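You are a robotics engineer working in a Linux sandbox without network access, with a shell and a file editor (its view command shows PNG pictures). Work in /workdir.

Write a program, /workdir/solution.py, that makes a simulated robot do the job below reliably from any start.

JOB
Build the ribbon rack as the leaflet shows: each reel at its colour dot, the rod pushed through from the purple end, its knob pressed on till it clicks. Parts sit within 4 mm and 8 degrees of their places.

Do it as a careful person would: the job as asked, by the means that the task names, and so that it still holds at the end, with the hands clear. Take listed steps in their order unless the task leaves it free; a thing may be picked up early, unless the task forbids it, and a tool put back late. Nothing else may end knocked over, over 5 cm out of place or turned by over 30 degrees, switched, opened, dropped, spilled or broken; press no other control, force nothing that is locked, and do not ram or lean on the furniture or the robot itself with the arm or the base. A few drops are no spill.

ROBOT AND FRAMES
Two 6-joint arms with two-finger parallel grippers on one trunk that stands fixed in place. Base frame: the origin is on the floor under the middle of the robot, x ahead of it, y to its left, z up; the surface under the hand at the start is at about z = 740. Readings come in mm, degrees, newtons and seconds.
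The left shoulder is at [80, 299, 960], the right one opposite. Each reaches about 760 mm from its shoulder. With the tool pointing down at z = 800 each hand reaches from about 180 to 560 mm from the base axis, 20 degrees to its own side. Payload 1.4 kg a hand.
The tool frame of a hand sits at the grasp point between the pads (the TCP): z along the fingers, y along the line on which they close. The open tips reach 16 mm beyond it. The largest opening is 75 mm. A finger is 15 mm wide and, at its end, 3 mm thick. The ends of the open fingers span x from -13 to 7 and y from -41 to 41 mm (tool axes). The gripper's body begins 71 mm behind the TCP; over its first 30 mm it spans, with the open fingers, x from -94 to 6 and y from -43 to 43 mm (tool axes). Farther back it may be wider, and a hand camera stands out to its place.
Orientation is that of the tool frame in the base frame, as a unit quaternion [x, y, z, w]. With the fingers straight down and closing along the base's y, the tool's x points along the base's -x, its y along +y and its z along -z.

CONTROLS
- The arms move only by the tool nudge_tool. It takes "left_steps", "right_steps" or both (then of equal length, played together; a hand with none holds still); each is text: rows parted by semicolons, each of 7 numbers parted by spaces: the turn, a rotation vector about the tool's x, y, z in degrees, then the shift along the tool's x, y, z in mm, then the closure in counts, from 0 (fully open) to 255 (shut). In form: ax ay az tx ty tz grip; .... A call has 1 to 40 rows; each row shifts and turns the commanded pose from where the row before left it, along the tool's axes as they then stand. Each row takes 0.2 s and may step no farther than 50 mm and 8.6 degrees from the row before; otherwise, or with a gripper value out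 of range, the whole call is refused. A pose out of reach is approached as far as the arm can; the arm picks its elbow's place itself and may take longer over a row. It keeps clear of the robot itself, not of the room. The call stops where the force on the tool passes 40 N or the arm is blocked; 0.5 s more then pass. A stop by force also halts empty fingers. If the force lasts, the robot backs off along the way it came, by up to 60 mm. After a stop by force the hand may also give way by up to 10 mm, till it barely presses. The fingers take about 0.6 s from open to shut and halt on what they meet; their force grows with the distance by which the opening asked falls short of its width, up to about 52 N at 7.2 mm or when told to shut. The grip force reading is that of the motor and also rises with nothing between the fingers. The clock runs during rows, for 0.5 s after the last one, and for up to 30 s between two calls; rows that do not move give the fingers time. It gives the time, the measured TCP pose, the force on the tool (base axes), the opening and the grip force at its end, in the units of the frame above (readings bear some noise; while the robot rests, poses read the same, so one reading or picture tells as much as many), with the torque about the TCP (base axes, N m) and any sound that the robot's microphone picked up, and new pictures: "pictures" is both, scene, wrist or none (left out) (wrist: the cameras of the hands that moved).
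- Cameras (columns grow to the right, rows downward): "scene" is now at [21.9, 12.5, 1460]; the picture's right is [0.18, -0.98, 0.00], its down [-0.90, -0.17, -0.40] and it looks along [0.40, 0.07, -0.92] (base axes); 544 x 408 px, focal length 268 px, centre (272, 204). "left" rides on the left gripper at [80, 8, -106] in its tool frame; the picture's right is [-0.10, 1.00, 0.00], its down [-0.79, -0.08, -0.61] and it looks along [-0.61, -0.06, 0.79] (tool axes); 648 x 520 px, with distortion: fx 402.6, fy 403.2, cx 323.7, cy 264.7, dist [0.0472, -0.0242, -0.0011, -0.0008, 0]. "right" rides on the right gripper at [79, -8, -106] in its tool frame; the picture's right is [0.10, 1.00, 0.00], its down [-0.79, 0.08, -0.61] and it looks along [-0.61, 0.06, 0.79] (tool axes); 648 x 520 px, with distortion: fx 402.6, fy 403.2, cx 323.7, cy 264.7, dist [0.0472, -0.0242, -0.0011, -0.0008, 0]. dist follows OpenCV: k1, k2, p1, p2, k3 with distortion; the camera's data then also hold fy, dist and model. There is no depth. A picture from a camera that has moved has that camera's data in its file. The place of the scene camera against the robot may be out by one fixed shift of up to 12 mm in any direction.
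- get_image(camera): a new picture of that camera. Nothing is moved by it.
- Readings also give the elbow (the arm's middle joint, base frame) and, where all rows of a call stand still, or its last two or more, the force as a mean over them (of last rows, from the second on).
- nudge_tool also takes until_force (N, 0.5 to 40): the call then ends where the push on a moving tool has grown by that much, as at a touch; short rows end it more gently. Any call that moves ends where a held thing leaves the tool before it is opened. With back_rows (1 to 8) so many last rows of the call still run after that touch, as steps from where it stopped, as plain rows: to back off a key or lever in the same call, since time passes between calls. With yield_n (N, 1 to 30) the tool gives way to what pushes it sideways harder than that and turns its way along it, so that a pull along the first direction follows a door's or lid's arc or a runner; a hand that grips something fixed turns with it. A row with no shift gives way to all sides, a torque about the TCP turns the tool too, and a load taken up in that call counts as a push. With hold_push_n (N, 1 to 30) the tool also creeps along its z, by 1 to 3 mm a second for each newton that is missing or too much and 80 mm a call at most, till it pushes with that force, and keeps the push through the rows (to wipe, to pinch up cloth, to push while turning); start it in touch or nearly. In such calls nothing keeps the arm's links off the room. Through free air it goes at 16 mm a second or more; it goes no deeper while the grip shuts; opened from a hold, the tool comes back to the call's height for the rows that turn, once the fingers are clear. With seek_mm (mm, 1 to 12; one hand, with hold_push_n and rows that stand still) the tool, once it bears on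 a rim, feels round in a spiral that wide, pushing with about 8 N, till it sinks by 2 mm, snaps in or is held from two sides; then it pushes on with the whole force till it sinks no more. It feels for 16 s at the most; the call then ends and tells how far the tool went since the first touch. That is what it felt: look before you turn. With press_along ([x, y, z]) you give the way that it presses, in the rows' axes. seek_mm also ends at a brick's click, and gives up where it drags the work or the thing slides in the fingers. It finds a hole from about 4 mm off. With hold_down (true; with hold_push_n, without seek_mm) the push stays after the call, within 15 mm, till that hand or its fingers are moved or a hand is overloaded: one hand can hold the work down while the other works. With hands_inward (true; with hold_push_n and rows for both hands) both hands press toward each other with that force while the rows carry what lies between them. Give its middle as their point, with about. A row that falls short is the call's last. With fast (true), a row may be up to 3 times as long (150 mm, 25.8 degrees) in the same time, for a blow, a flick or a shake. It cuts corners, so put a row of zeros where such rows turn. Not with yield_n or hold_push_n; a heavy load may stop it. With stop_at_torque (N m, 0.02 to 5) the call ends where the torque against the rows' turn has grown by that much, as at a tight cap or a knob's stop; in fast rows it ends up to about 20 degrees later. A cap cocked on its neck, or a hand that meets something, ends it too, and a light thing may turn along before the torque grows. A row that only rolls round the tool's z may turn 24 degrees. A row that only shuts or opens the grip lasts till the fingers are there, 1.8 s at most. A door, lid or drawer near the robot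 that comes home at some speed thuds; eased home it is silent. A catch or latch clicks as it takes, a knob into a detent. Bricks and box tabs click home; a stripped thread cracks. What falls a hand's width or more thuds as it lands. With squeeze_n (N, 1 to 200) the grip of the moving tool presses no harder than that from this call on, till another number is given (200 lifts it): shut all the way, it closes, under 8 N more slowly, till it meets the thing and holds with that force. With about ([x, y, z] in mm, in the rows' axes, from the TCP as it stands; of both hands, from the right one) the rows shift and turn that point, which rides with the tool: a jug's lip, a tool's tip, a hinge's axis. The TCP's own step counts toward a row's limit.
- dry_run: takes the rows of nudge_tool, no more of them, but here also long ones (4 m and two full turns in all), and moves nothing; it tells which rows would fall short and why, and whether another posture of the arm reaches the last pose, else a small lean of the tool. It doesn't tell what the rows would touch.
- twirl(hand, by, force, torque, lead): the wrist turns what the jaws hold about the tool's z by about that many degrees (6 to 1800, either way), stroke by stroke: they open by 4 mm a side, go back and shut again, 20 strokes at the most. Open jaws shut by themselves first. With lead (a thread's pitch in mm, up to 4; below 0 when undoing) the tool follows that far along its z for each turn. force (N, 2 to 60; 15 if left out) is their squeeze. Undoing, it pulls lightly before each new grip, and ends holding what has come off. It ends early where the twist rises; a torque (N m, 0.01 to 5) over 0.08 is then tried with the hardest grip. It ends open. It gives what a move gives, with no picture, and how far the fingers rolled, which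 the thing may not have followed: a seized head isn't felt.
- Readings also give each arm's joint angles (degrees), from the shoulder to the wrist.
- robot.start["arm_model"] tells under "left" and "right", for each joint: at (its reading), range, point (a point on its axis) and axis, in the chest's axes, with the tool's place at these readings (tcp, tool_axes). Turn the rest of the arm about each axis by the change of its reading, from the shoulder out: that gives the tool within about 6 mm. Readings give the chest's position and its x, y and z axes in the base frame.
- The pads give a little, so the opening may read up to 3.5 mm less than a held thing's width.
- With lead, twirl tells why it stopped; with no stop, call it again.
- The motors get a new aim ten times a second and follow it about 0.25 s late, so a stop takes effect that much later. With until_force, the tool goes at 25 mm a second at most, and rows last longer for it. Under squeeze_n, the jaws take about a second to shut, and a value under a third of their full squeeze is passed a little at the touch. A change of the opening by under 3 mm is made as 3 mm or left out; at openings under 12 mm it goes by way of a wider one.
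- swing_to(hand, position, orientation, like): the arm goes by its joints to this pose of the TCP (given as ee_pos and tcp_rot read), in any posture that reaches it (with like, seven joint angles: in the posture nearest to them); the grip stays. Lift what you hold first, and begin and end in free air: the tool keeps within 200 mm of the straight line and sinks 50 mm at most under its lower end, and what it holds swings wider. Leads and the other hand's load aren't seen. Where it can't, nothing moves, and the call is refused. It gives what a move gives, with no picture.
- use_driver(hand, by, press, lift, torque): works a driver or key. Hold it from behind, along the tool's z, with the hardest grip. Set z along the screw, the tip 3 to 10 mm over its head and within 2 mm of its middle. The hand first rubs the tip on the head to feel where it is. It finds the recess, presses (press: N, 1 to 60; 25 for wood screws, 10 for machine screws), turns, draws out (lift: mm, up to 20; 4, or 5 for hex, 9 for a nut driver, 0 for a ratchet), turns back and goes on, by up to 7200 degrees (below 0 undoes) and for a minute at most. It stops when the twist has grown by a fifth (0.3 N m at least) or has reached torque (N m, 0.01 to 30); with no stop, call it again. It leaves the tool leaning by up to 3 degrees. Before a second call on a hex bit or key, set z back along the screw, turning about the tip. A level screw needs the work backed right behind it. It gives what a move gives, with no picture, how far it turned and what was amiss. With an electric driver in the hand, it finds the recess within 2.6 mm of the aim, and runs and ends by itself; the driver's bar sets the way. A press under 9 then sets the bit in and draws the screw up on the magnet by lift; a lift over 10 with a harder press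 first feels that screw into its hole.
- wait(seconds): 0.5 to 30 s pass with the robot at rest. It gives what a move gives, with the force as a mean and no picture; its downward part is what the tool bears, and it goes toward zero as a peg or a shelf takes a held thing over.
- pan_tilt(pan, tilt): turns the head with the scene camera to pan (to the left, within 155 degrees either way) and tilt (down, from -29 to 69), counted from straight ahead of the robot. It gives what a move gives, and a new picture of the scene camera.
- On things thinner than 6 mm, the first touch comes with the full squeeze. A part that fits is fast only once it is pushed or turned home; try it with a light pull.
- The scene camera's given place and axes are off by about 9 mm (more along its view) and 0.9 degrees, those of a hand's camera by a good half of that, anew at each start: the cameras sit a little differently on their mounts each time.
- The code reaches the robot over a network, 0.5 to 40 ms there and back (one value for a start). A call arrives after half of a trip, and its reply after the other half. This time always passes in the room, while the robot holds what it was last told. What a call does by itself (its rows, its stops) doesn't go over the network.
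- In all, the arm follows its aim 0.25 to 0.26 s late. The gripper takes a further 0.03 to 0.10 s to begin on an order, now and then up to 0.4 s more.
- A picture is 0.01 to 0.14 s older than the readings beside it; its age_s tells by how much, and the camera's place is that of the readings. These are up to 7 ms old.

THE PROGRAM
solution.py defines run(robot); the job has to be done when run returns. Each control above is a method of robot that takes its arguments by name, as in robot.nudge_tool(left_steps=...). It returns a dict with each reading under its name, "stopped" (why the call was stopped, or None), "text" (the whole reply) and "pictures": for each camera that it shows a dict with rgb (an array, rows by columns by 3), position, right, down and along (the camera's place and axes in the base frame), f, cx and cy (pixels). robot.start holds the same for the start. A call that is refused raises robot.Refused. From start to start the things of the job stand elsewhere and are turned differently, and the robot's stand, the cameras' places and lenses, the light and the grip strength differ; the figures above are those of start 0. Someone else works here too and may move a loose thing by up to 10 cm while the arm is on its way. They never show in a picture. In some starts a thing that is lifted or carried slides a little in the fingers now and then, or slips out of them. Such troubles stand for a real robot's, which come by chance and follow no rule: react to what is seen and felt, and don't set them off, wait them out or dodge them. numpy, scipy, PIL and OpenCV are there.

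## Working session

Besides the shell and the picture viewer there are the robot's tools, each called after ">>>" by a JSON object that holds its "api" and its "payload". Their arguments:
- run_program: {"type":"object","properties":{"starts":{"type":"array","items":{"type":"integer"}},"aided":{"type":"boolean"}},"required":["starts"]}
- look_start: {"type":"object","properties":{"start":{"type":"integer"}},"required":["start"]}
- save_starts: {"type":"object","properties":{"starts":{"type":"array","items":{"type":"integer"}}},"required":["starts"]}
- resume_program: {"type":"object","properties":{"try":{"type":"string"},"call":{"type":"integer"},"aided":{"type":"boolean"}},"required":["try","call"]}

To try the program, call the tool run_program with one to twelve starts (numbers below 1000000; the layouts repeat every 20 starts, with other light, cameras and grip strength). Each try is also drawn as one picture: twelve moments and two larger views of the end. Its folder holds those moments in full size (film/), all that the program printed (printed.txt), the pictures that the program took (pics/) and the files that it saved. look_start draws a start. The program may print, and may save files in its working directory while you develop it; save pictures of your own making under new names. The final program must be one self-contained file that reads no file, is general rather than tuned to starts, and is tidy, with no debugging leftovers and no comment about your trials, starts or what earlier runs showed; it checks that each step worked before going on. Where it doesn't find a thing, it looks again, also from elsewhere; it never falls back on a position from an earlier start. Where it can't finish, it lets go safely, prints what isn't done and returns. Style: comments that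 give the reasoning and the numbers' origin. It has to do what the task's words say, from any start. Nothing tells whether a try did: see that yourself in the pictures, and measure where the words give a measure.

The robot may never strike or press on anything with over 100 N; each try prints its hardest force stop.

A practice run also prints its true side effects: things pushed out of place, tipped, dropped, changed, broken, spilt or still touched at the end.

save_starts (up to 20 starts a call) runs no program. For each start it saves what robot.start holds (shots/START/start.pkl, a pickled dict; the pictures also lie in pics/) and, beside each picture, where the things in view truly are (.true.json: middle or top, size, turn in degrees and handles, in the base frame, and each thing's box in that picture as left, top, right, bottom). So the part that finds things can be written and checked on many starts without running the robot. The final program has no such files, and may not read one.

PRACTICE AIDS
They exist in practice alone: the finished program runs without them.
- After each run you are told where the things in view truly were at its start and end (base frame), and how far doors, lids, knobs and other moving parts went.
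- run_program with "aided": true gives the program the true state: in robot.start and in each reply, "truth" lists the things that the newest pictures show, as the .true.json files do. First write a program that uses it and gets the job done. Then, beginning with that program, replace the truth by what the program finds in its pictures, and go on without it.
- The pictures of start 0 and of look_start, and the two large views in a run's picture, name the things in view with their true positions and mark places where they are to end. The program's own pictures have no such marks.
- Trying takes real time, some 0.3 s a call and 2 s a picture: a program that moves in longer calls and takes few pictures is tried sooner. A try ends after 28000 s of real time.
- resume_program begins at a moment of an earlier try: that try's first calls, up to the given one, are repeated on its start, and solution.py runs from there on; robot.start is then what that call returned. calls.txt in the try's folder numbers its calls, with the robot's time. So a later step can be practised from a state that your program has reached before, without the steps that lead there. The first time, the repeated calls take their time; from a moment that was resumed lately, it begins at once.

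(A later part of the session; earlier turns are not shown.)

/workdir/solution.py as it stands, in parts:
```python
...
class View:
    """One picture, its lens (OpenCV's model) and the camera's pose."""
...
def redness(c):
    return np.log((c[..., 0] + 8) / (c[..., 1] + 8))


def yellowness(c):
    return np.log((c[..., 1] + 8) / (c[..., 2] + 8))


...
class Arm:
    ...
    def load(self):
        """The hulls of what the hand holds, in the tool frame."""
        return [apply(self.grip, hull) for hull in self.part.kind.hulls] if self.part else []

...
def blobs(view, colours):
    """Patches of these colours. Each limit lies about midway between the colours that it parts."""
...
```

>>> {"api": "run_program", "payload": {"starts": [404,405,406,407,408,409,410,411,414,415,417,418]}}

```text
start 404: the program ran to its end; ended at 849 s after 732 calls; force stops 0; side effects: none; picture: runs/039_start404/film.png
truly, at the start (base frame, mm): rack divider middle [328.0, -170.0, 777.0], turned -90.0 degrees; end plate middle [328.0, -220.0, 777.0], turned -90.0 degrees; rack divider middle [328.0, -270.0, 777.0], turned -90.0 degrees; rack divider middle [428.0, -170.0, 777.0], turned -90.0 degrees; rack divider middle [428.0, -220.0, 777.0], turned -90.0 degrees; end plate middle [428.0, -270.0, 777.0], turned -90.0 degrees; ribbon reel middle [338.0, 265.0, 776.0], turned 179.0 degrees; ribbon reel middle [443.0, 265.0, 776.0], turned 178.0 degrees; ribbon reel middle [338.0, 315.0, 776.0], turned 179.0 degrees; ribbon reel middle [443.0, 315.0, 776.0], turned 178.0 degrees; ribbon reel middle [338.0, 215.0, 776.0], turned 178.0 degrees; rack rod middle [543.0, 7.0, 766.0], turned 0.0 degrees; end knob middle [543.0, 193.0, 759.0], turned -93.0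 degrees; ribbon project board middle [423.0, 20.0, 753.0], turned -90.0 degrees; rack base middle [409.0, 35.0, 761.0], turned -90.0 degrees
truly, at the end (base frame, mm): end plate middle [413.0, 115.0, 780.0], turned -90.0 degrees; end plate middle [412.0, -46.0, 780.0], turned -90.0 degrees; ribbon reel middle [413.0, 96.0, 794.0], turned 180.0 degrees; ribbon reel middle [413.0, 63.0, 794.0], turned 180.0 degrees; ribbon reel middle [413.0, 32.0, 794.0], turned 180.0 degrees; ribbon reel middle [412.0, 2.0, 794.0], turned 180.0 degrees; ribbon reel middle [412.0, -26.0, 794.0], turned 180.0 degrees; rack rod middle [413.0, 29.0, 793.0], turned 0.0 degrees; end knob middle [414.0, 133.0, 793.0], turned 179.0 degrees; rack base middle [409.0, 34.0, 761.0], turned -90.0 degrees
The rack is built.

start 405: the program ran to its end; ended at 1041 s after 887 calls; force stops 0; side effects: none; picture: runs/039_start405/film.png
truly, at the start (base frame, mm): rack divider middle [328.0, -120.0, 777.0], turned -90.0 degrees; end plate middle [328.0, -170.0, 777.0], turned -90.0 degrees; rack divider middle [328.0, -220.0, 777.0], turned -90.0 degrees; rack divider middle [428.0, -120.0, 777.0], turned -90.0 degrees; rack divider middle [428.0, -170.0, 777.0], turned -90.0 degrees; end plate middle [428.0, -220.0, 777.0], turned -90.0 degrees; ribbon reel middle [338.0, 315.0, 776.0], turned 179.0 degrees; ribbon reel middle [443.0, 315.0, 776.0], turned 178.0 degrees; ribbon reel middle [338.0, 365.0, 776.0], turned 179.0 degrees; ribbon reel middle [443.0, 365.0, 776.0], turned 178.0 degrees; ribbon reel middle [338.0, 265.0, 776.0], turned 178.0 degrees; rack rod middle [543.0, 57.0, 766.0], turned 0.0 degrees; end knob middle [543.0, 243.0, 759.0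], turned -93.0 degrees; rack base middle [409.0, 85.0, 761.0], turned -90.0 degrees; ribbon project board middle [423.0, 70.0, 753.0], turned -90.0 degrees; leaflet middle [728.0, 135.0, 873.0], turned -97.0 degrees
truly, at the end (base frame, mm): rack divider middle [413.0, 101.0, 780.0], turned -90.0 degrees; end plate middle [413.0, 166.0, 780.0], turned -90.0 degrees; rack divider middle [413.0, 132.0, 780.0], turned -90.0 degrees; rack divider middle [413.0, 69.0, 780.0], turned -90.0 degrees; rack divider middle [413.0, 39.0, 780.0], turned -90.0 degrees; end plate middle [414.0, 4.0, 780.0], turned -90.0 degrees; ribbon reel middle [413.0, 148.0, 794.0], turned -180.0 degrees; ribbon reel middle [413.0, 115.0, 794.0], turned -180.0 degrees; ribbon reel middle [413.0, 84.0, 794.0], turned -180.0 degrees; ribbon reel middle [413.0, 53.0, 794.0], turned -180.0 degrees; ribbon reel middle [413.0, 25.0, 794.0], turned -180.0 degrees; rack rod middle [413.0, 80.0, 793.0], turned 0.0 degrees; end knob middle [413.0, 184.0, 793.0], turned 179.0 degrees; rack base middle [409.0, 85.0, 761.0], turned -90.0 degrees; ribbon project board middle [423.0, 70.0, 753.0], turned -90.0 degrees
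The rack is built.

start 406: the program ran to its end; ended at 1749 s after 1524 calls; force stops 0; side effects: none; picture: runs/039_start406/film.png
truly, at the start (base frame, mm): rack divider middle [228.0, -120.0, 777.0], turned -90.0 degrees; end plate middle [228.0, -170.0, 777.0], turned -90.0 degrees; rack divider middle [228.0, -220.0, 777.0], turned -90.0 degrees; rack divider middle [328.0, -120.0, 777.0], turned -90.0 degrees; rack divider middle [328.0, -170.0, 777.0], turned -90.0 degrees; end plate middle [328.0, -220.0, 777.0], turned -90.0 degrees; ribbon reel middle [238.0, 315.0, 776.0], turned 179.0 degrees; ribbon reel middle [343.0, 315.0, 776.0], turned 178.0 degrees; ribbon reel middle [238.0, 365.0, 776.0], turned 179.0 degrees; ribbon reel middle [343.0, 365.0, 776.0], turned 178.0 degrees; ribbon reel middle [238.0, 265.0, 776.0], turned 178.0 degrees; rack rod middle [443.0, 57.0, 766.0], turned 0.0 degrees; end knob middle [443.0, 243.0, 759.0], turned -93.0 degrees; rack base middle [309.0, 85.0, 761.0], turned -90.0 degrees; ribbon project board middle [323.0, 70.0, 753.0], turned -90.0 degrees; leaflet middle [653.0, 84.0, 873.0], turned -79.0 degrees
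truly, at the end (base frame, mm): rack divider middle [313.0, 132.0, 780.0], turned -90.0 degrees; end plate middle [313.0, 166.0, 780.0], turned -90.0 degrees; rack divider middle [313.0, 101.0, 780.0], turned -90.0 degrees; rack divider middle [313.0, 39.0, 780.0], turned -90.0 degrees; rack divider middle [313.0, 70.0, 780.0], turned -90.0 degrees; end plate middle [313.0, 5.0, 780.0], turned 90.0 degrees; ribbon reel middle [313.0, 147.0, 794.0], turned 180.0 degrees; ribbon reel middle [313.0, 115.0, 794.0], turned 180.0 degrees; ribbon reel middle [313.0, 84.0, 794.0], turned 180.0 degrees; ribbon reel middle [313.0, 54.0, 794.0], turned 180.0 degrees; ribbon reel middle [313.0, 25.0, 794.0], turned 180.0 degrees; rack rod middle [313.0, 81.0, 793.0], turned 0.0 degrees; end knob middle [313.0, 185.0, 793.0], turned 15.0 degrees; rack base middle [309.0, 85.0, 761.0], turned -90.0 degrees; ribbon project board middle [323.0, 70.0, 753.0], turned -90.0 degrees
The rack is built.

start 407: the program ran to its end; ended at 859 s after 740 calls; force stops 0; side effects: none; picture: runs/039_start407/film.png
truly, at the start (base frame, mm): rack divider middle [328.0, -170.0, 777.0], turned -90.0 degrees; end plate middle [328.0, -220.0, 777.0], turned -90.0 degrees; rack divider middle [328.0, -270.0, 777.0], turned -90.0 degrees; rack divider middle [428.0, -170.0, 777.0], turned -90.0 degrees; rack divider middle [428.0, -220.0, 777.0], turned -90.0 degrees; end plate middle [428.0, -270.0, 777.0], turned -90.0 degrees; ribbon reel middle [338.0, 265.0, 776.0], turned 179.0 degrees; ribbon reel middle [443.0, 265.0, 776.0], turned 178.0 degrees; ribbon reel middle [338.0, 315.0, 776.0], turned 179.0 degrees; ribbon reel middle [443.0, 315.0, 776.0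], turned 178.0 degrees; ribbon reel middle [338.0, 215.0, 776.0], turned 178.0 degrees; rack rod middle [543.0, 7.0, 766.0], turned 0.0 degrees; end knob middle [543.0, 193.0, 759.0], turned -93.0 degrees; rack base middle [409.0, 35.0, 761.0], turned -90.0 degrees; ribbon project board middle [423.0, 20.0, 753.0], turned -90.0 degrees
truly, at the end (base frame, mm): rack divider middle [412.0, 50.0, 780.0], turned -91.0 degrees; end plate middle [413.0, 116.0, 780.0], turned -91.0 degrees; rack divider middle [413.0, 81.0, 780.0], turned -91.0 degrees; rack divider middle [411.0, -11.0, 780.0], turned -91.0 degrees; rack divider middle [412.0, 19.0, 780.0], turned -91.0 degrees; end plate middle [412.0, -46.0, 780.0], turned -91.0 degrees; ribbon reel middle [413.0, 99.0, 794.0], turned 179.0 degrees; ribbon reel middle [412.0, 64.0, 794.0], turned 179.0 degrees; ribbon reel middle [412.0, 33.0, 794.0], turned 179.0 degrees; ribbon reel middle [412.0, 3.0, 794.0], turned 179.0 degrees; ribbon reel middle [411.0, -25.0, 794.0], turned -1.0 degrees; rack rod middle [412.0, 30.0, 793.0], turned -1.0 degrees; end knob middle [413.0, 134.0, 793.0], turned 179.0 degrees; rack base middle [408.0, 35.0, 761.0], turned -91.0 degrees
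The rack is built.

start 408: the program ran to its end; ended at 886 s after 751 calls; force stops 0; side effects: none; picture: runs/039_start408/film.png
truly, at the start (base frame, mm): rack divider middle [328.0, -170.0, 777.0], turned -90.0 degrees; end plate middle [328.0, -220.0, 777.0], turned -90.0 degrees; rack divider middle [328.0, -270.0, 777.0], turned -90.0 degrees; rack divider middle [428.0, -170.0, 777.0], turned -90.0 degrees; rack divider middle [428.0, -220.0, 777.0], turned -90.0 degrees; end plate middle [428.0, -270.0, 777.0], turned -90.0 degrees; ribbon reel middle [338.0, 265.0, 776.0], turned 179.0 degrees; ribbon reel middle [443.0, 265.0, 776.0], turned 178.0 degrees; ribbon reel middle [338.0, 315.0, 776.0], turned 179.0 degrees; ribbon reel middle [443.0, 315.0, 776.0], turned 178.0 degrees; ribbon reel middle [338.0, 215.0, 776.0], turned 178.0 degrees; rack rod middle [543.0, 7.0, 766.0], turned 0.0 degrees; end knob middle [543.0, 193.0, 759.0], turned -93.0 degrees; rack base middle [409.0, 35.0, 761.0], turned -90.0 degrees; ribbon project board middle [423.0, 20.0, 753.0], turned -90.0 degrees; leaflet middle [736.0, 70.0, 873.0], turned -81.0 degrees
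truly, at the end (base frame, mm): rack divider middle [413.0, 81.0, 780.0], turned -90.0 degrees; end plate middle [413.0, 115.0, 780.0], turned -90.0 degrees; rack divider middle [413.0, 49.0, 780.0], turned -90.0 degrees; rack divider middle [413.0, -12.0, 780.0], turned -90.0 degrees; rack divider middle [413.0, 18.0, 780.0], turned -90.0 degrees; end plate middle [413.0, -47.0, 780.0], turned -90.0 degrees; ribbon reel middle [413.0, 95.0, 794.0], turned 180.0 degrees; ribbon reel middle [413.0, 63.0, 794.0], turned 180.0 degrees; ribbon reel middle [413.0, 32.0, 794.0], turned 180.0 degrees; ribbon reel middle [413.0, 4.0, 794.0], turned 0.0 degrees; ribbon reel middle [413.0, -26.0, 794.0], turned 0.0 degrees; rack rod middle [413.0, 29.0, 793.0], turned 0.0 degrees; end knob middle [413.0, 133.0, 793.0], turned 180.0 degrees; rack base middle [409.0, 34.0, 761.0], turned -90.0 degrees
The rack is built.

start 409: the program ran to its end; ended at 935 s after 809 calls; force stops 0; side effects: none; picture: runs/039_start409/film.png
truly, at the start (base frame, mm): rack divider middle [228.0, -120.0, 777.0], turned -90.0 degrees; end plate middle [228.0, -170.0, 777.0], turned -90.0 degrees; rack divider middle [228.0, -220.0, 777.0], turned -90.0 degrees; rack divider middle [328.0, -120.0, 777.0], turned -90.0 degrees; rack divider middle [328.0, -170.0, 777.0], turned -90.0 degrees; end plate middle [328.0, -220.0, 777.0], turned -90.0 degrees; ribbon reel middle [238.0, 315.0, 776.0], turned 179.0 degrees; ribbon reel middle [343.0, 315.0, 776.0], turned 178.0 degrees; ribbon reel middle [238.0, 365.0, 776.0], turned 179.0 degrees; ribbon reel middle [343.0, 365.0, 776.0], turned 178.0 degrees; ribbon reel middle [238.0, 265.0, 776.0], turned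 178.0 degrees; rack rod middle [443.0, 57.0, 766.0], turned 0.0 degrees; end knob middle [443.0, 243.0, 759.0], turned -93.0 degrees; rack base middle [309.0, 85.0, 761.0], turned -90.0 degrees; ribbon project board middle [323.0, 70.0, 753.0], turned -90.0 degrees; leaflet middle [660.0, 109.0, 873.0], turned -86.0 degrees
truly, at the end (base frame, mm): rack divider middle [312.0, 100.0, 780.0], turned -90.0 degrees; end plate middle [312.0, 165.0, 780.0], turned -90.0 degrees; rack divider middle [312.0, 131.0, 780.0], turned -89.0 degrees; rack divider middle [312.0, 38.0, 780.0], turned -90.0 degrees; rack divider middle [312.0, 69.0, 780.0], turned -90.0 degrees; end plate middle [313.0, 4.0, 780.0], turned -90.0 degrees; ribbon reel middle [312.0, 147.0, 794.0], turned -180.0 degrees; ribbon reel middle [312.0, 114.0, 794.0], turned -180.0 degrees; ribbon reel middle [312.0, 86.0, 794.0], turned -180.0 degrees; ribbon reel middle [312.0, 53.0, 794.0], turned -180.0 degrees; ribbon reel middle [312.0, 24.0, 794.0], turned -180.0 degrees; rack rod middle [312.0, 80.0, 793.0], turned 0.0 degrees; end knob middle [312.0, 184.0, 793.0], turned -180.0 degrees; rack base middle [308.0, 85.0, 761.0], turned -90.0 degrees; ribbon project board middle [323.0, 70.0, 753.0], turned -90.0 degrees
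The rack is built.

start 410: the program ran to its end; ended at 1066 s after 895 calls; force stops 0; side effects: none; picture: runs/039_start410/film.png
truly, at the start (base frame, mm): rack divider middle [328.0, -120.0, 777.0], turned -90.0 degrees; end plate middle [328.0, -170.0, 777.0], turned -90.0 degrees; rack divider middle [328.0, -220.0, 777.0], turned -90.0 degrees; rack divider middle [428.0, -120.0, 777.0], turned -90.0 degrees; rack divider middle [428.0, -170.0, 777.0], turned -90.0 degrees; end plate middle [428.0, -220.0, 777.0], turned -90.0 degrees; ribbon reel middle [338.0, 315.0, 776.0], turned 179.0 degrees; ribbon reel middle [443.0, 315.0, 776.0], turned 178.0 degrees; ribbon reel middle [338.0, 365.0, 776.0], turned 179.0 degrees; ribbon reel middle [443.0, 365.0, 776.0], turned 178.0 degrees; ribbon reel middle [338.0, 265.0, 776.0], turned 178.0 degrees; rack rod middle [543.0, 57.0, 766.0], turned 0.0 degrees; end knob middle [543.0, 243.0, 759.0], turned -93.0 degrees; rack base middle [409.0, 85.0, 761.0], turned -90.0 degrees; ribbon project board middle [423.0, 70.0, 753.0], turned -90.0 degrees
truly, at the end (base frame, mm): rack divider middle [413.0, 134.0, 780.0], turned -90.0 degrees; end plate middle [413.0, 168.0, 780.0], turned -90.0 degrees; rack divider middle [412.0, 103.0, 780.0], turned 90.0 degrees; rack divider middle [413.0, 41.0, 780.0], turned -90.0 degrees; rack divider middle [413.0, 72.0, 780.0], turned -90.0 degrees; end plate middle [413.0, 7.0, 780.0], turned -90.0 degrees; ribbon reel middle [413.0, 148.0, 794.0], turned 0.0 degrees; ribbon reel middle [412.0, 119.0, 794.0], turned 180.0 degrees; ribbon reel middle [412.0, 89.0, 794.0], turned 180.0 degrees; ribbon reel middle [412.0, 58.0, 794.0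], turned 180.0 degrees; ribbon reel middle [412.0, 27.0, 794.0], turned 180.0 degrees; rack rod middle [413.0, 83.0, 793.0], turned 0.0 degrees; end knob middle [413.0, 187.0, 793.0], turned 180.0 degrees; rack base middle [408.0, 87.0, 761.0], turned -90.0 degrees; ribbon project board middle [423.0, 70.0, 753.0], turned -90.0 degrees
The rack is built.

start 411: the program ran to its end; ended at 1189 s after 981 calls; force stops 0; side effects: none; picture: runs/039_start411/film.png
truly, at the start (base frame, mm): rack divider middle [428.0, -170.0, 777.0], turned -90.0 degrees; end plate middle [428.0, -220.0, 777.0], turned -90.0 degrees; rack divider middle [428.0, -270.0, 777.0], turned -90.0 degrees; rack divider middle [528.0, -170.0, 777.0], turned -90.0 degrees; rack divider middle [528.0, -220.0, 777.0], turned -90.0 degrees; end plate middle [528.0, -270.0, 777.0], turned -90.0 degrees; ribbon reel middle [438.0, 265.0, 776.0], turned 179.0 degrees; ribbon reel middle [543.0, 265.0, 776.0], turned 178.0 degrees; ribbon reel middle [438.0, 315.0, 776.0], turned 179.0 degrees; ribbon reel middle [543.0, 315.0, 776.0], turned 178.0 degrees; ribbon reel middle [438.0, 215.0, 776.0], turned 178.0 degrees; rack rod middle [643.0, 7.0, 766.0], turned 0.0 degrees; end knob middle [643.0, 193.0, 759.0], turned -93.0 degrees; rack base middle [509.0, 35.0, 761.0], turned -90.0 degrees; ribbon project board middle [523.0, 20.0, 753.0], turned -90.0 degrees
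truly, at the end (base frame, mm): rack divider middle [513.0, 82.0, 780.0], turned -90.0 degrees; end plate middle [513.0, 115.0, 780.0], turned -90.0 degrees; rack divider middle [513.0, 51.0, 780.0], turned -90.0 degrees; rack divider middle [512.0, 20.0, 780.0], turned -91.0 degrees; rack divider middle [512.0, -11.0, 780.0], turned -90.0 degrees; end plate middle [512.0, -46.0, 780.0], turned -90.0 degrees; ribbon reel middle [513.0, 96.0, 794.0], turned 0.0 degrees; ribbon reel middle [512.0, 65.0, 794.0], turned 0.0 degrees; ribbon reel middle [512.0, 37.0, 794.0], turned -1.0 degrees; ribbon reel middle [512.0, 6.0, 794.0], turned -1.0 degrees; ribbon reel middle [511.0, -25.0, 794.0], turned 0.0 degrees; rack rod middle [512.0, 29.0, 793.0], turned 0.0 degrees; end knob middle [513.0, 133.0, 793.0], turned 0.0 degrees
The rack is built.

start 414: the program ran to its end; ended at 1003 s after 848 calls; force stops 0; side effects: none; picture: runs/039_start414/film.png
truly, at the start (base frame, mm): rack divider middle [328.0, -120.0, 777.0], turned -90.0 degrees; end plate middle [328.0, -170.0, 777.0], turned -90.0 degrees; rack divider middle [328.0, -220.0, 777.0], turned -90.0 degrees; rack divider middle [428.0, -170.0, 777.0], turned -90.0 degrees; end plate middle [428.0, -220.0, 777.0], turned -90.0 degrees; ribbon reel middle [338.0, 315.0, 776.0], turned 179.0 degrees; ribbon reel middle [443.0, 315.0, 776.0], turned 178.0 degrees; ribbon reel middle [338.0, 365.0, 776.0], turned 179.0 degrees; ribbon reel middle [443.0, 365.0, 776.0], turned 178.0 degrees; ribbon reel middle [338.0, 265.0, 776.0], turned 178.0 degrees; rack rod middle [543.0, 57.0, 766.0], turned 0.0 degrees; end knob middle [543.0, 243.0, 759.0], turned -93.0 degrees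; rack base middle [409.0, 85.0, 761.0], turned -90.0 degrees; ribbon project board middle [423.0, 70.0, 753.0], turned -90.0 degrees
truly, at the end (base frame, mm): rack divider middle [412.0, 101.0, 780.0], turned -90.0 degrees; end plate middle [413.0, 166.0, 780.0], turned -90.0 degrees; rack divider middle [413.0, 132.0, 780.0], turned -90.0 degrees; rack divider middle [412.0, 39.0, 780.0], turned -90.0 degrees; rack divider middle [412.0, 70.0, 780.0], turned -90.0 degrees; end plate middle [413.0, 5.0, 780.0], turned -90.0 degrees; ribbon reel middle [412.0, 146.0, 794.0], turned 0.0 degrees; ribbon reel middle [412.0, 115.0, 794.0], turned 180.0 degrees; ribbon reel middle [412.0, 86.0, 794.0], turned 180.0 degrees; ribbon reel middle [412.0, 56.0, 794.0], turned 180.0 degrees; ribbon reel middle [412.0, 25.0, 794.0], turned 180.0 degrees; rack rod middle [413.0, 80.0, 793.0], turned 0.0 degrees; end knob middle [413.0, 184.0, 793.0], turned 180.0 degrees; rack base middle [408.0, 85.0, 761.0], turned -90.0 degrees; ribbon project board middle [423.0, 70.0, 753.0], turned -90.0 degrees
The rack is built.

start 415: the program ran to its end; ended at 1034 s after 848 calls; force stops 0; side effects: none; picture: runs/039_start415/film.png
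truly, at the start (base frame, mm): rack divider middle [328.0, -170.0, 777.0], turned -90.0 degrees; end plate middle [328.0, -220.0, 777.0], turned -90.0 degrees; rack divider middle [328.0, -270.0, 777.0], turned -90.0 degrees; rack divider middle [428.0, -170.0, 777.0], turned -90.0 degrees; rack divider middle [428.0, -220.0, 777.0], turned -90.0 degrees; end plate middle [428.0, -270.0, 777.0], turned -90.0 degrees; ribbon reel middle [338.0, 265.0, 776.0], turned 179.0 degrees; ribbon reel middle [443.0, 265.0, 776.0], turned 178.0 degrees; ribbon reel middle [338.0, 315.0, 776.0], turned 179.0 degrees; ribbon reel middle [443.0, 315.0, 776.0], turned 178.0 degrees; ribbon reel middle [338.0, 215.0, 776.0], turned 178.0 degrees; rack rod middle [543.0, 7.0, 766.0], turned 0.0 degrees; end knob middle [543.0, 193.0, 759.0], turned -93.0 degrees; rack base middle [409.0, 35.0, 761.0], turned -90.0 degrees; ribbon project board middle [423.0, 20.0, 753.0], turned -90.0 degrees
truly, at the end (base frame, mm): rack divider middle [413.0, 51.0, 780.0], turned -90.0 degrees; end plate middle [413.0, 116.0, 780.0], turned -90.0 degrees; rack divider middle [413.0, 82.0, 780.0], turned -90.0 degrees; rack divider middle [412.0, -10.0, 780.0], turned -90.0 degrees; rack divider middle [413.0, 20.0, 780.0], turned -90.0 degrees; end plate middle [413.0, -44.0, 780.0], turned -90.0 degrees; ribbon reel middle [413.0, 99.0, 794.0], turned 0.0 degrees; ribbon reel middle [413.0, 66.0, 794.0], turned 0.0 degrees; ribbon reel middle [413.0, 36.0, 794.0], turned 180.0 degrees; ribbon reel middle [413.0, 6.0, 794.0], turned -180.0 degrees; ribbon reel middle [413.0, -24.0, 794.0], turned -180.0 degrees; rack rod middle [413.0, 31.0, 793.0], turned 0.0 degrees; end knob middle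 [413.0, 135.0, 793.0], turned 180.0 degrees; rack base middle [409.0, 36.0, 761.0], turned -90.0 degrees
The rack is built.

start 417: the program ran to its end; ended at 977 s after 834 calls; force stops 0; side effects: ribbon divider3 on the floor; picture: runs/039_start417/film.png
truly, at the start (base frame, mm): rack divider middle [278.0, -120.0, 777.0], turned -90.0 degrees; end plate middle [278.0, -170.0, 777.0], turned -90.0 degrees; rack divider middle [278.0, -220.0, 777.0], turned -90.0 degrees; rack divider middle [378.0, -120.0, 777.0], turned -90.0 degrees; rack divider middle [378.0, -170.0, 777.0], turned -90.0 degrees; end plate middle [378.0, -220.0, 777.0], turned -90.0 degrees; ribbon reel middle [288.0, 315.0, 776.0], turned 179.0 degrees; ribbon reel middle [393.0, 315.0, 776.0], turned 178.0 degrees; ribbon reel middle [288.0, 365.0, 776.0], turned 179.0 degrees; ribbon reel middle [393.0, 365.0, 776.0], turned 178.0 degrees; ribbon reel middle [288.0, 265.0, 776.0], turned 178.0 degrees; rack rod middle [493.0, 57.0, 766.0], turned 0.0 degrees; end knob middle [493.0, 243.0, 759.0], turned -93.0 degrees; rack base middle [359.0, 85.0, 761.0], turned -90.0 degrees; ribbon project board middle [373.0, 70.0, 753.0], turned -90.0 degrees
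truly, at the end (base frame, mm): rack divider middle [228.0, -185.0, 751.0], turned 13.0 degrees; end plate middle [362.0, 166.0, 780.0], turned -90.0 degrees; rack divider middle [363.0, 101.0, 780.0], turned -90.0 degrees; rack divider middle [362.0, 132.0, 780.0], turned -89.0 degrees; end plate middle [363.0, 5.0, 780.0], turned -90.0 degrees; ribbon reel middle [288.0, 315.0, 776.0], turned 180.0 degrees; ribbon reel middle [393.0, 315.0, 776.0], turned 180.0 degrees; ribbon reel middle [288.0, 365.0, 776.0], turned 180.0 degrees; ribbon reel middle [393.0, 365.0, 776.0], turned 180.0 degrees; ribbon reel middle [288.0, 265.0, 776.0], turned 180.0 degrees; rack rod middle [493.0, 57.0, 766.0], turned 0.0 degrees; end knob middle [493.0, 243.0, 759.0], turned -90.0 degrees; rack base middle [358.0, 86.0, 761.0], turned -90.0 degrees; ribbon project board middle [373.0, 70.0, 753.0], turned -90.0 degrees
Stopped: the divider is nowhere to be seen. Not done: the plate in slot 4, the plate in slot 5, the purple reel, the blue reel, the green reel, the yellow reel, the red reel, the rod, the knob

start 418: the program ran to its end; ended at 869 s after 765 calls; force stops 0; side effects: none; picture: runs/039_start418/film.png
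truly, at the start (base frame, mm): rack divider middle [328.0, -170.0, 777.0], turned -90.0 degrees; end plate middle [328.0, -220.0, 777.0], turned -90.0 degrees; rack divider middle [328.0, -270.0, 777.0], turned -90.0 degrees; rack divider middle [428.0, -170.0, 777.0], turned -90.0 degrees; rack divider middle [428.0, -220.0, 777.0], turned -90.0 degrees; end plate middle [428.0, -270.0, 777.0], turned -90.0 degrees; ribbon reel middle [338.0, 265.0, 776.0], turned 179.0 degrees; ribbon reel middle [443.0, 265.0, 776.0], turned 178.0 degrees; ribbon reel middle [338.0, 315.0, 776.0], turned 179.0 degrees; ribbon reel middle [443.0, 315.0, 776.0], turned 178.0 degrees; ribbon reel middle [338.0, 215.0, 776.0], turned 178.0 degrees; rack rod middle [543.0, 7.0, 766.0], turned 0.0 degrees; end knob middle [543.0, 193.0, 759.0], turned -93.0 degrees; rack base middle [409.0, 35.0, 761.0], turned -90.0 degrees; ribbon project board middle [423.0, 20.0, 753.0], turned -90.0 degrees
truly, at the end (base frame, mm): end plate middle [413.0, 116.0, 780.0], turned -90.0 degrees; end plate middle [412.0, -44.0, 780.0], turned -90.0 degrees; ribbon reel middle [413.0, 99.0, 794.0], turned 180.0 degrees; ribbon reel middle [412.0, 66.0, 794.0], turned 180.0 degrees; ribbon reel middle [412.0, 34.0, 794.0], turned 180.0 degrees; ribbon reel middle [412.0, 4.0, 794.0], turned 180.0 degrees; ribbon reel middle [412.0, -24.0, 794.0], turned 0.0 degrees; rack rod middle [413.0, 31.0, 793.0], turned 0.0 degrees; end knob middle [413.0, 135.0, 793.0], turned 180.0 degrees; rack base middle [408.0, 36.0, 761.0], turned -90.0 degrees
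The rack is built.
```

```bash
cd /workdir; ls runs/039_start417 runs/039_start417/film; ls runs/039_start417/pics | wc -l; ls runs/039_start417/pics | grep png | tr '\n' ' ' | cut -c1-3000; echo; grep -v -E "nudge_tool$|get_image$|dry_run$" runs/039_start417/calls.txt | head -20; cat runs/039_start417/printed.txt
```

```text
runs/039_start417:
calls.txt
film
film.png
pics
printed.txt
solution.py

runs/039_start417/film:
00_0s.png
01_35s.png
02_80s.png
03_120s.png
04_170s.png
05_239s.png
06_330s.png
07_459s.png
08_636s.png
09_745s.png
10_876s.png
11_977s.png
394
000_left.png 000_right.png 000_scene.png 006_left.png 010_left.png 013_left.png 017_left.png 020_left.png 024_left.png 027_left.png 031_left.png 037_right.png 041_right.png 044_right.png 048_right.png 051_right.png 055_right.png 058_right.png 064_left.png 070_right.png 074_right.png 077_right.png 082_right.png 097_left.png 098_right.png 107_right.png 109_right.png 126_right.png 132_right.png 140_left.png 158_right.png 159_left.png 169_left.png 171_left.png 177_left.png 183_left.png 189_right.png 193_right.png 198_left.png 202_left.png 205_left.png 208_left.png 214_right.png 217_right.png 220_right.png 225_right.png 237_left.png 238_right.png 247_right.png 249_right.png 253_right.png 258_right.png 263_right.png 266_right.png 270_right.png 288_left.png 294_right.png 297_right.png 300_right.png 305_right.png 316_left.png 317_right.png 326_right.png 328_right.png 338_right.png 344_right.png 348_right.png 351_right.png 355_right.png 367_left.png 368_right.png 377_right.png 379_right.png 386_right.png 391_right.png 399_left.png 411_right.png 412_left.png 421_left.png 424_left.png 430_left.png 435_left.png 442_right.png 445_right.png 449_right.png 460_left.png 461_right.png 471_right.png 477_left.png 478_right.png 488_right.png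 493_left.png 496_left.png 511_left.png 516_right.png 519_right.png 522_right.png 527_left.png 530_left.png 533_left.png 536_left.png 542_right.png 545_right.png 548_right.png 551_right.png 554_right.png 557_right.png 562_left.png 565_left.png 568_left.png 572_left.png 575_left.png 578_left.png 586_left.png 591_right.png 594_right.png 597_right.png 602_left.png 606_left.png 609_left.png 612_left.png 617_right.png 620_right.png 623_right.png 626_right.png 629_right.png 632_right.png 637_left.png 641_left.png 644_left.png 647_left.png 650_left.png 653_left.png 656_left.png 659_left.png 667_left.png 670_left.png 673_left.png 676_left.png 680_left.png 683_left.png 688_right.png 691_right.png 696_left.png 699_left.png 702_left.png 705_left.png 708_left.png 711_left.png 715_left.png 718_left.png 723_right.png 726_right.png 729_right.png 732_right.png 735_right.png 738_right.png 748_left.png 751_left.png 754_left.png 758_left.png 761_left.png 764_left.png 769_right.png 772_right.png 777_left.png 780_left.png 783_left.png 786_left.png 789_left.png 792_left.png 798_right.png 801_right.png 804_right.png 807_right.png 810_right.png 813_right.png 823_left.png 826_left.png 829_left.png 832_left.png 835_left.png 838_left.png 844_right.png 847_right.png 852_left.png 855_left.png 858_left.png 861_left.png 864_left.png 867_left.png 872_right.png 875_right.png 878_right.png 881_right.png 884_right.png 888_right.png 

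245 301.4 s wait
419 511.9 s wait
435 533.3 s wait
456 562.3 s wait
531 643.7 s wait
610 729.2 s wait
687 813.0 s wait
760 891.5 s wait
Stopped: the divider is nowhere to be seen. Not done: the plate in slot 4, the plate in slot 5, the purple reel, the blue reel, the green reel, the yellow reel, the red reel, the rod, the knob
```

View /workdir/runs/039_start417/film.png

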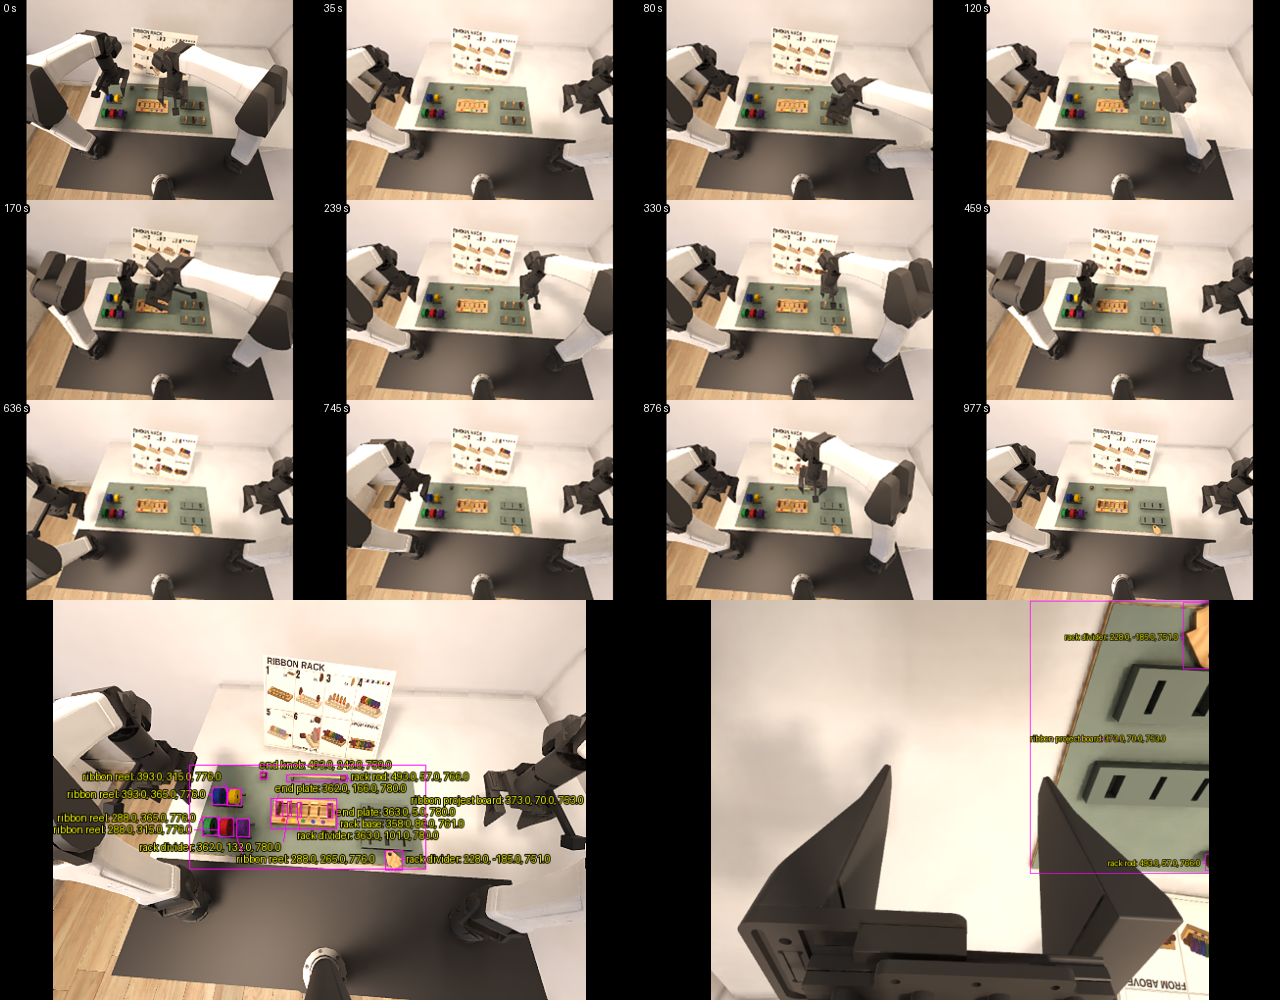

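```bash
cd /workdir; cat > /tmp/m.py <<'P'
import sys,cv2,numpy as np,glob
run,cols,sc=sys.argv[1],int(sys.argv[2]),float(sys.argv[3])
ims=[]
for n in sys.argv[4:]:
    f=glob.glob(f'/workdir/runs/{run}/pics/{int(n):03d}_*.png')[0]
    im=cv2.resize(cv2.imread(f),None,fx=sc,fy=sc,interpolation=cv2.INTER_AREA)
    cv2.putText(im,f.split('/')[-1][:-4],(4,18),0,.6,(0,255,255),2); ims.append(im)
while len(ims)%cols: ims.append(ims[0]*0)
cv2.imwrite('/workdir/pics/a.png',np.vstack([np.hstack(ims[i:i+cols]) for i in range(0,len(ims),cols)]))
P
python /tmp/m.py 039_start417 5 0.5 214 220 225 237 238 247 249 253 258 263 266 270 288 294 297 300 305 316 317 326; cp pics/a.png pics/b.png; python /tmp/m.py 039_start417 5 0.5 442 445 449 460 461 471 477 478 488 493 496 511 516 519 522 527 542 545 548 551; sed -n 236,250p runs/039_start417/calls.txt | tr '\n' ';'; sed -n 405,460p runs/039_start417/calls.txt | tr '\n' ';'
```

```text
236 290.7 s nudge_tool;237 290.7 s get_image;238 292.2 s nudge_tool;239 293.1 s nudge_tool;240 294.6 s nudge_tool;241 295.6 s nudge_tool;242 296.7 s nudge_tool;243 298.3 s nudge_tool;244 299.9 s nudge_tool;245 301.4 s wait;246 302.4 s nudge_tool;247 303.3 s nudge_tool;248 304.2 s nudge_tool;249 305.5 s nudge_tool;250 305.6 s dry_run;405 493.7 s nudge_tool;406 493.7 s get_image;407 495.3 s nudge_tool;408 496.9 s nudge_tool;409 498.4 s nudge_tool;410 499.9 s nudge_tool;411 501.5 s nudge_tool;412 501.6 s dry_run;413 504.0 s nudge_tool;414 505.4 s nudge_tool;415 505.5 s dry_run;416 509.6 s nudge_tool;417 509.6 s get_image;418 509.7 s get_image;419 511.9 s wait;420 512.9 s nudge_tool;421 513.8 s nudge_tool;422 514.9 s nudge_tool;423 515.1 s dry_run;424 519.1 s nudge_tool;425 519.4 s dry_run;426 522.6 s nudge_tool;427 522.6 s get_image;428 522.8 s dry_run;429 526.0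 s nudge_tool;430 527.1 s nudge_tool;431 527.2 s dry_run;432 531.3 s nudge_tool;433 531.3 s get_image;434 531.3 s get_image;435 533.3 s wait;436 534.3 s nudge_tool;437 535.2 s nudge_tool;438 536.3 s nudge_tool;439 536.5 s dry_run;440 540.5 s nudge_tool;441 540.7 s dry_run;442 543.9 s nudge_tool;443 543.9 s get_image;444 544.2 s dry_run;445 548.4 s nudge_tool;446 548.6 s dry_run;447 551.8 s nudge_tool;448 551.8 s get_image;449 552.8 s dry_run;450 555.2 s nudge_tool;451 555.2 s get_image;452 556.0 s dry_run;453 559.2 s nudge_tool;454 559.4 s dry_run;455 560.8 s nudge_tool;456 562.3 s wait;457 563.2 s nudge_tool;458 564.1 s nudge_tool;459 565.3 s nudge_tool;460 566.6 s nudge_tool;
```

View /workdir/pics/b.png

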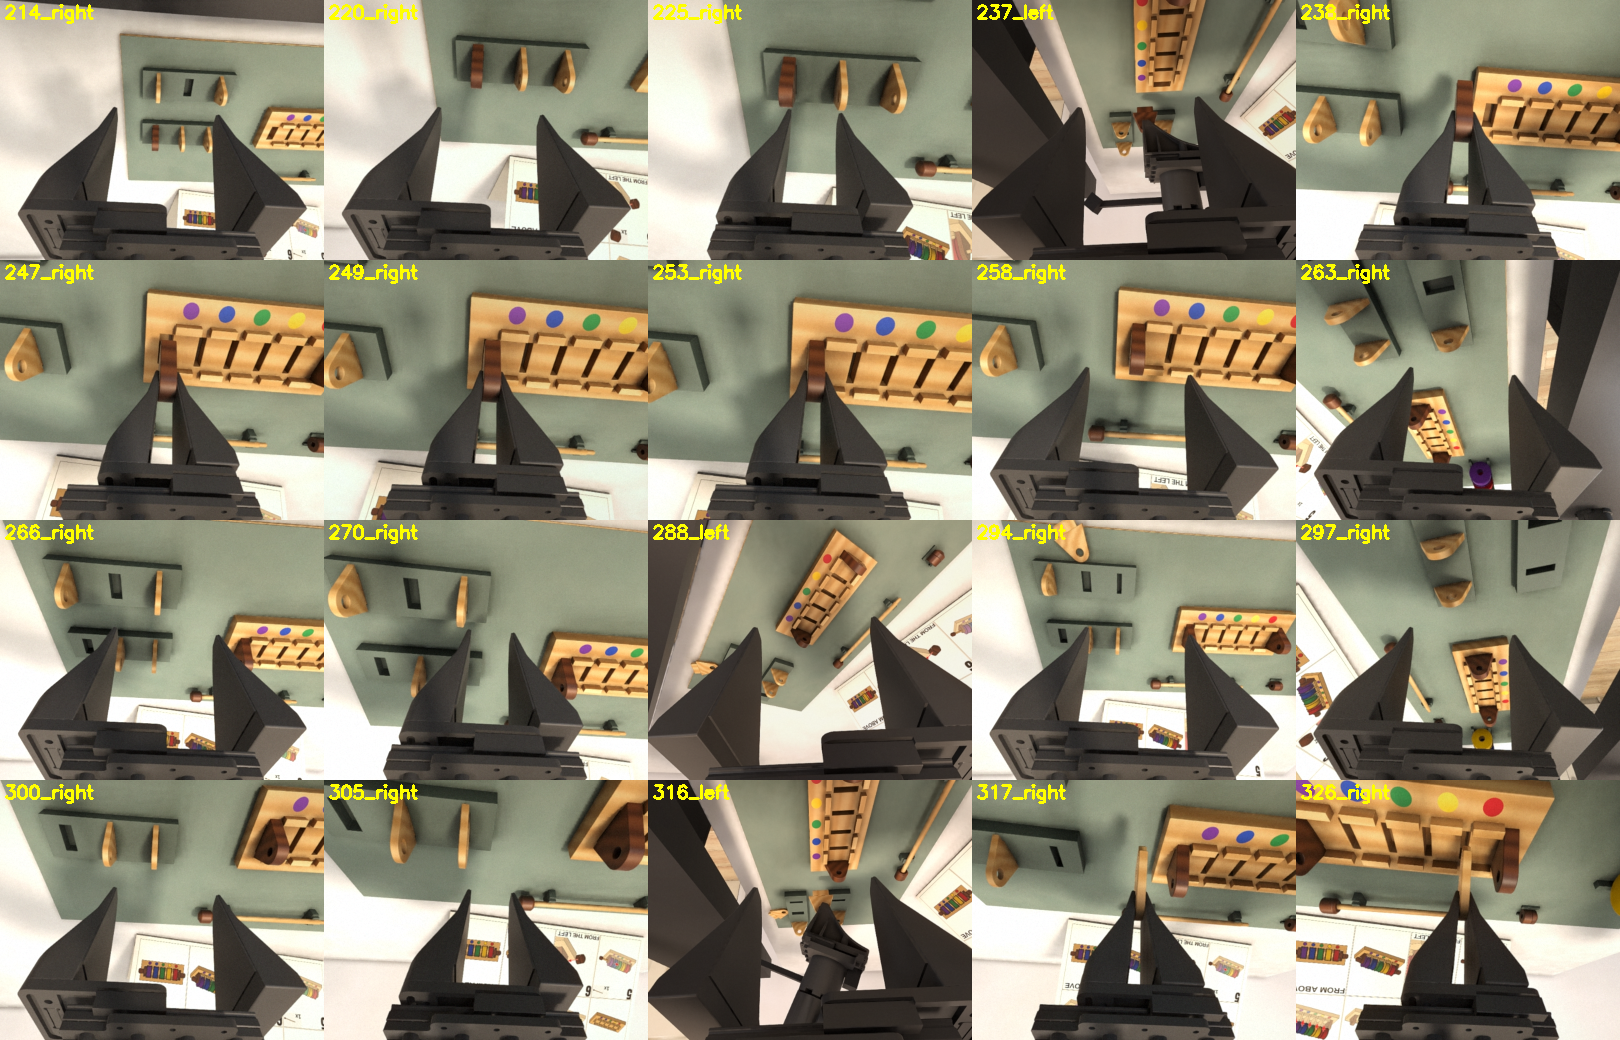

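View /workdir/pics/a.png

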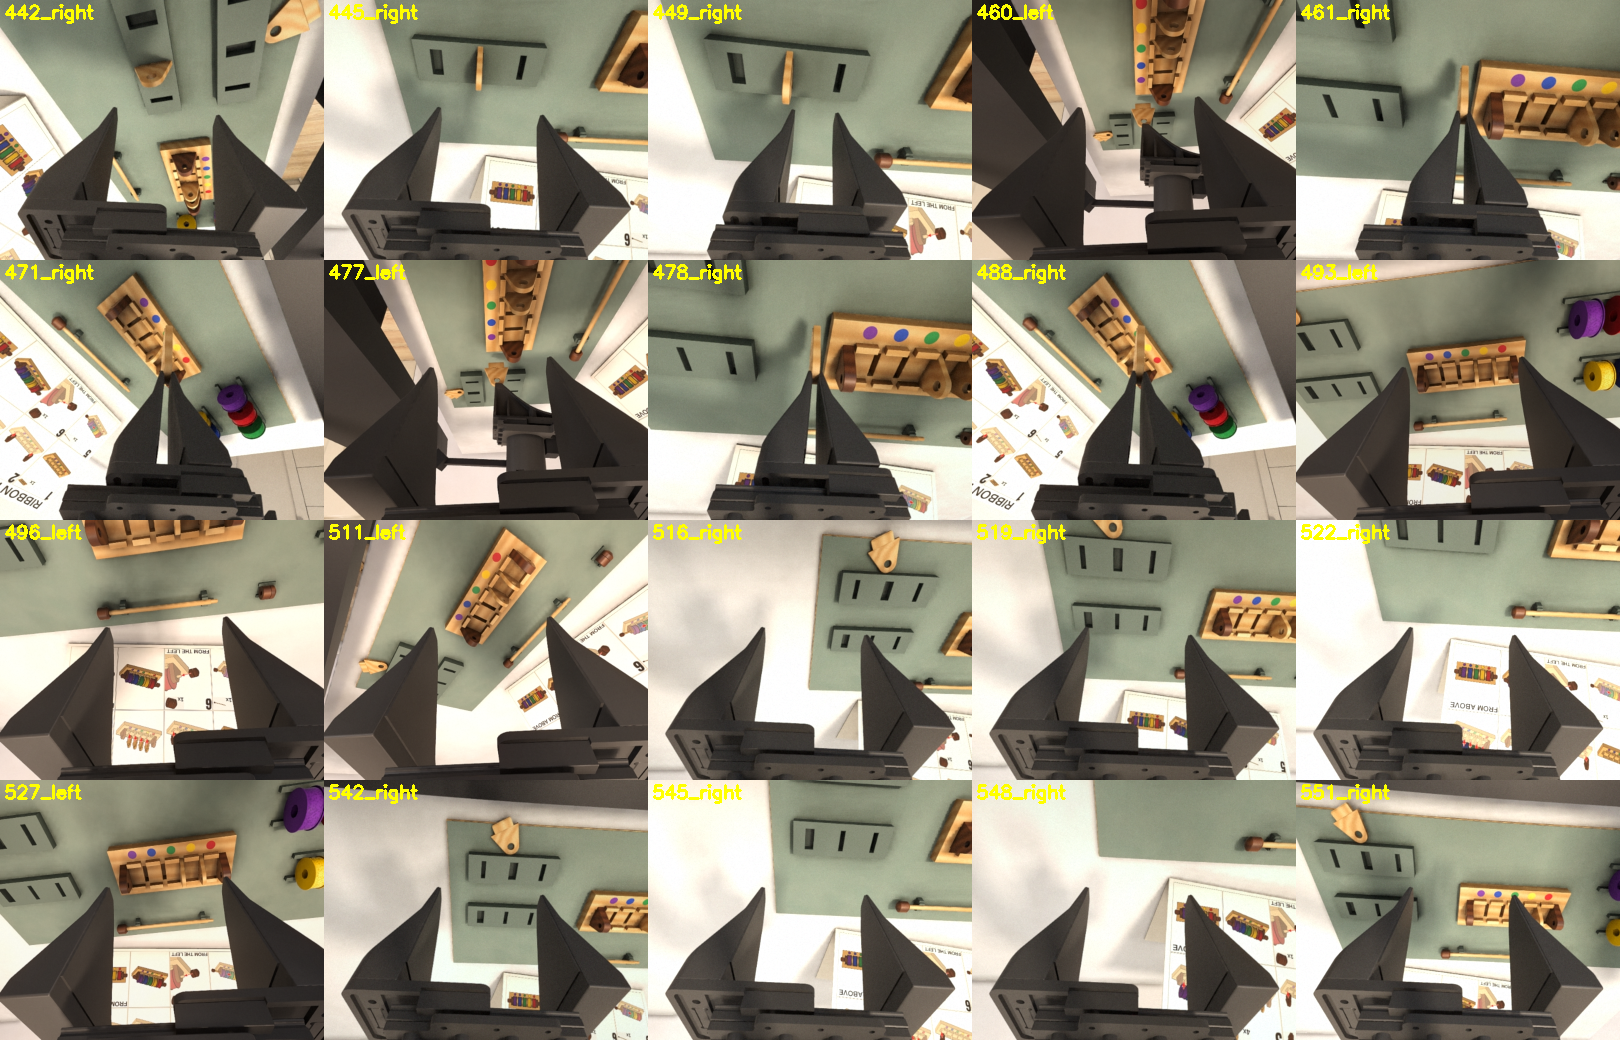

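```bash
cd /workdir; cat runs/039_start417/pics/516_right.json | head -c 700; echo; cat > /tmp/t.py <<'P'
import sys,json,glob,cv2,numpy as np
sys.path.insert(0,'/workdir')
from solution import *
np.set_printoptions(suppress=True,precision=2,linewidth=200)
def V(n,run='039_start417',g=(1,1,1)):
    f=glob.glob(f'/workdir/runs/{run}/pics/{n:03d}_*.png')[0]
    d=json.load(open(f[:-4]+'.json')); d['rgb']=cv2.imread(f)[...,::-1]
    return View(d,g)
if __name__=='__main__':
  ims=[]
  for n in 516,542,551,294:
    v=V(n); 
    mat=np.median(v.rgb[(redness(v.rgb)<0)&(yellowness(v.rgb)>.08)&(v.rgb[...,1]>100)],0); g=np.exp([-.03-redness(mat),0,yellowness(mat)-.15]).clip(.85,1.15); print(n,mat,g)
    v=V(n,g=g)
    im=v.rgb.clip(0,255).astype(np.uint8)[...,::-1].copy()
    for c,b in blobs(v,['wood']):
        cv2.drawContours(im,cv2.findContours(b,0,1)[0],-1,(255,0,0),1)
    ims.append(im)
  cv2.imwrite('/workdir/pics/a.png',np.vstack([np.hstack(ims[:2]),np.hstack(ims[2:])]))
P
python /tmp/t.py; python /tmp/m.py 039_start417 1 1 460 >/dev/null; cp pics/a.png pics/b.png; python /tmp/t.py >/dev/null; python - <<'P'
import cv2,numpy as np
R='/workdir/runs/039_start417/pics/'
a=[cv2.resize(cv2.imread(R+f)[y:y+170,x:x+170],None,fx=2.4,fy=2.4,interpolation=cv2.INTER_CUBIC) for f,x,y in (('316_left.png',250,180),('460_left.png',260,160),('477_left.png',260,160),('461_right.png',250,100))]
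cv2.imwrite('/workdir/pics/b.png',np.hstack(a))
P
```

```text
{"position": [166.0, -307.2, 1065.4], "right": [-0.0984, 0.995, 0.0207], "down": [0.7724, 0.0633, 0.6319], "along": [0.6275, 0.0782, -0.7748], "f": 402.6, "cx": 323.7, "cy": 264.7, "fy": 403.2, "dist": [0.0472, -0.0242, -0.0011, -0.0008, 0], "model": "radial", "age_s": 0.073}
516 [147. 154. 130.] [1.01 1.   1.01]
542 [143. 149. 125.] [1.01 1.   1.02]
551 [149. 155. 131.] [1.01 1.   1.01]
294 [152. 157. 131.] [1.   1.   1.02]
```

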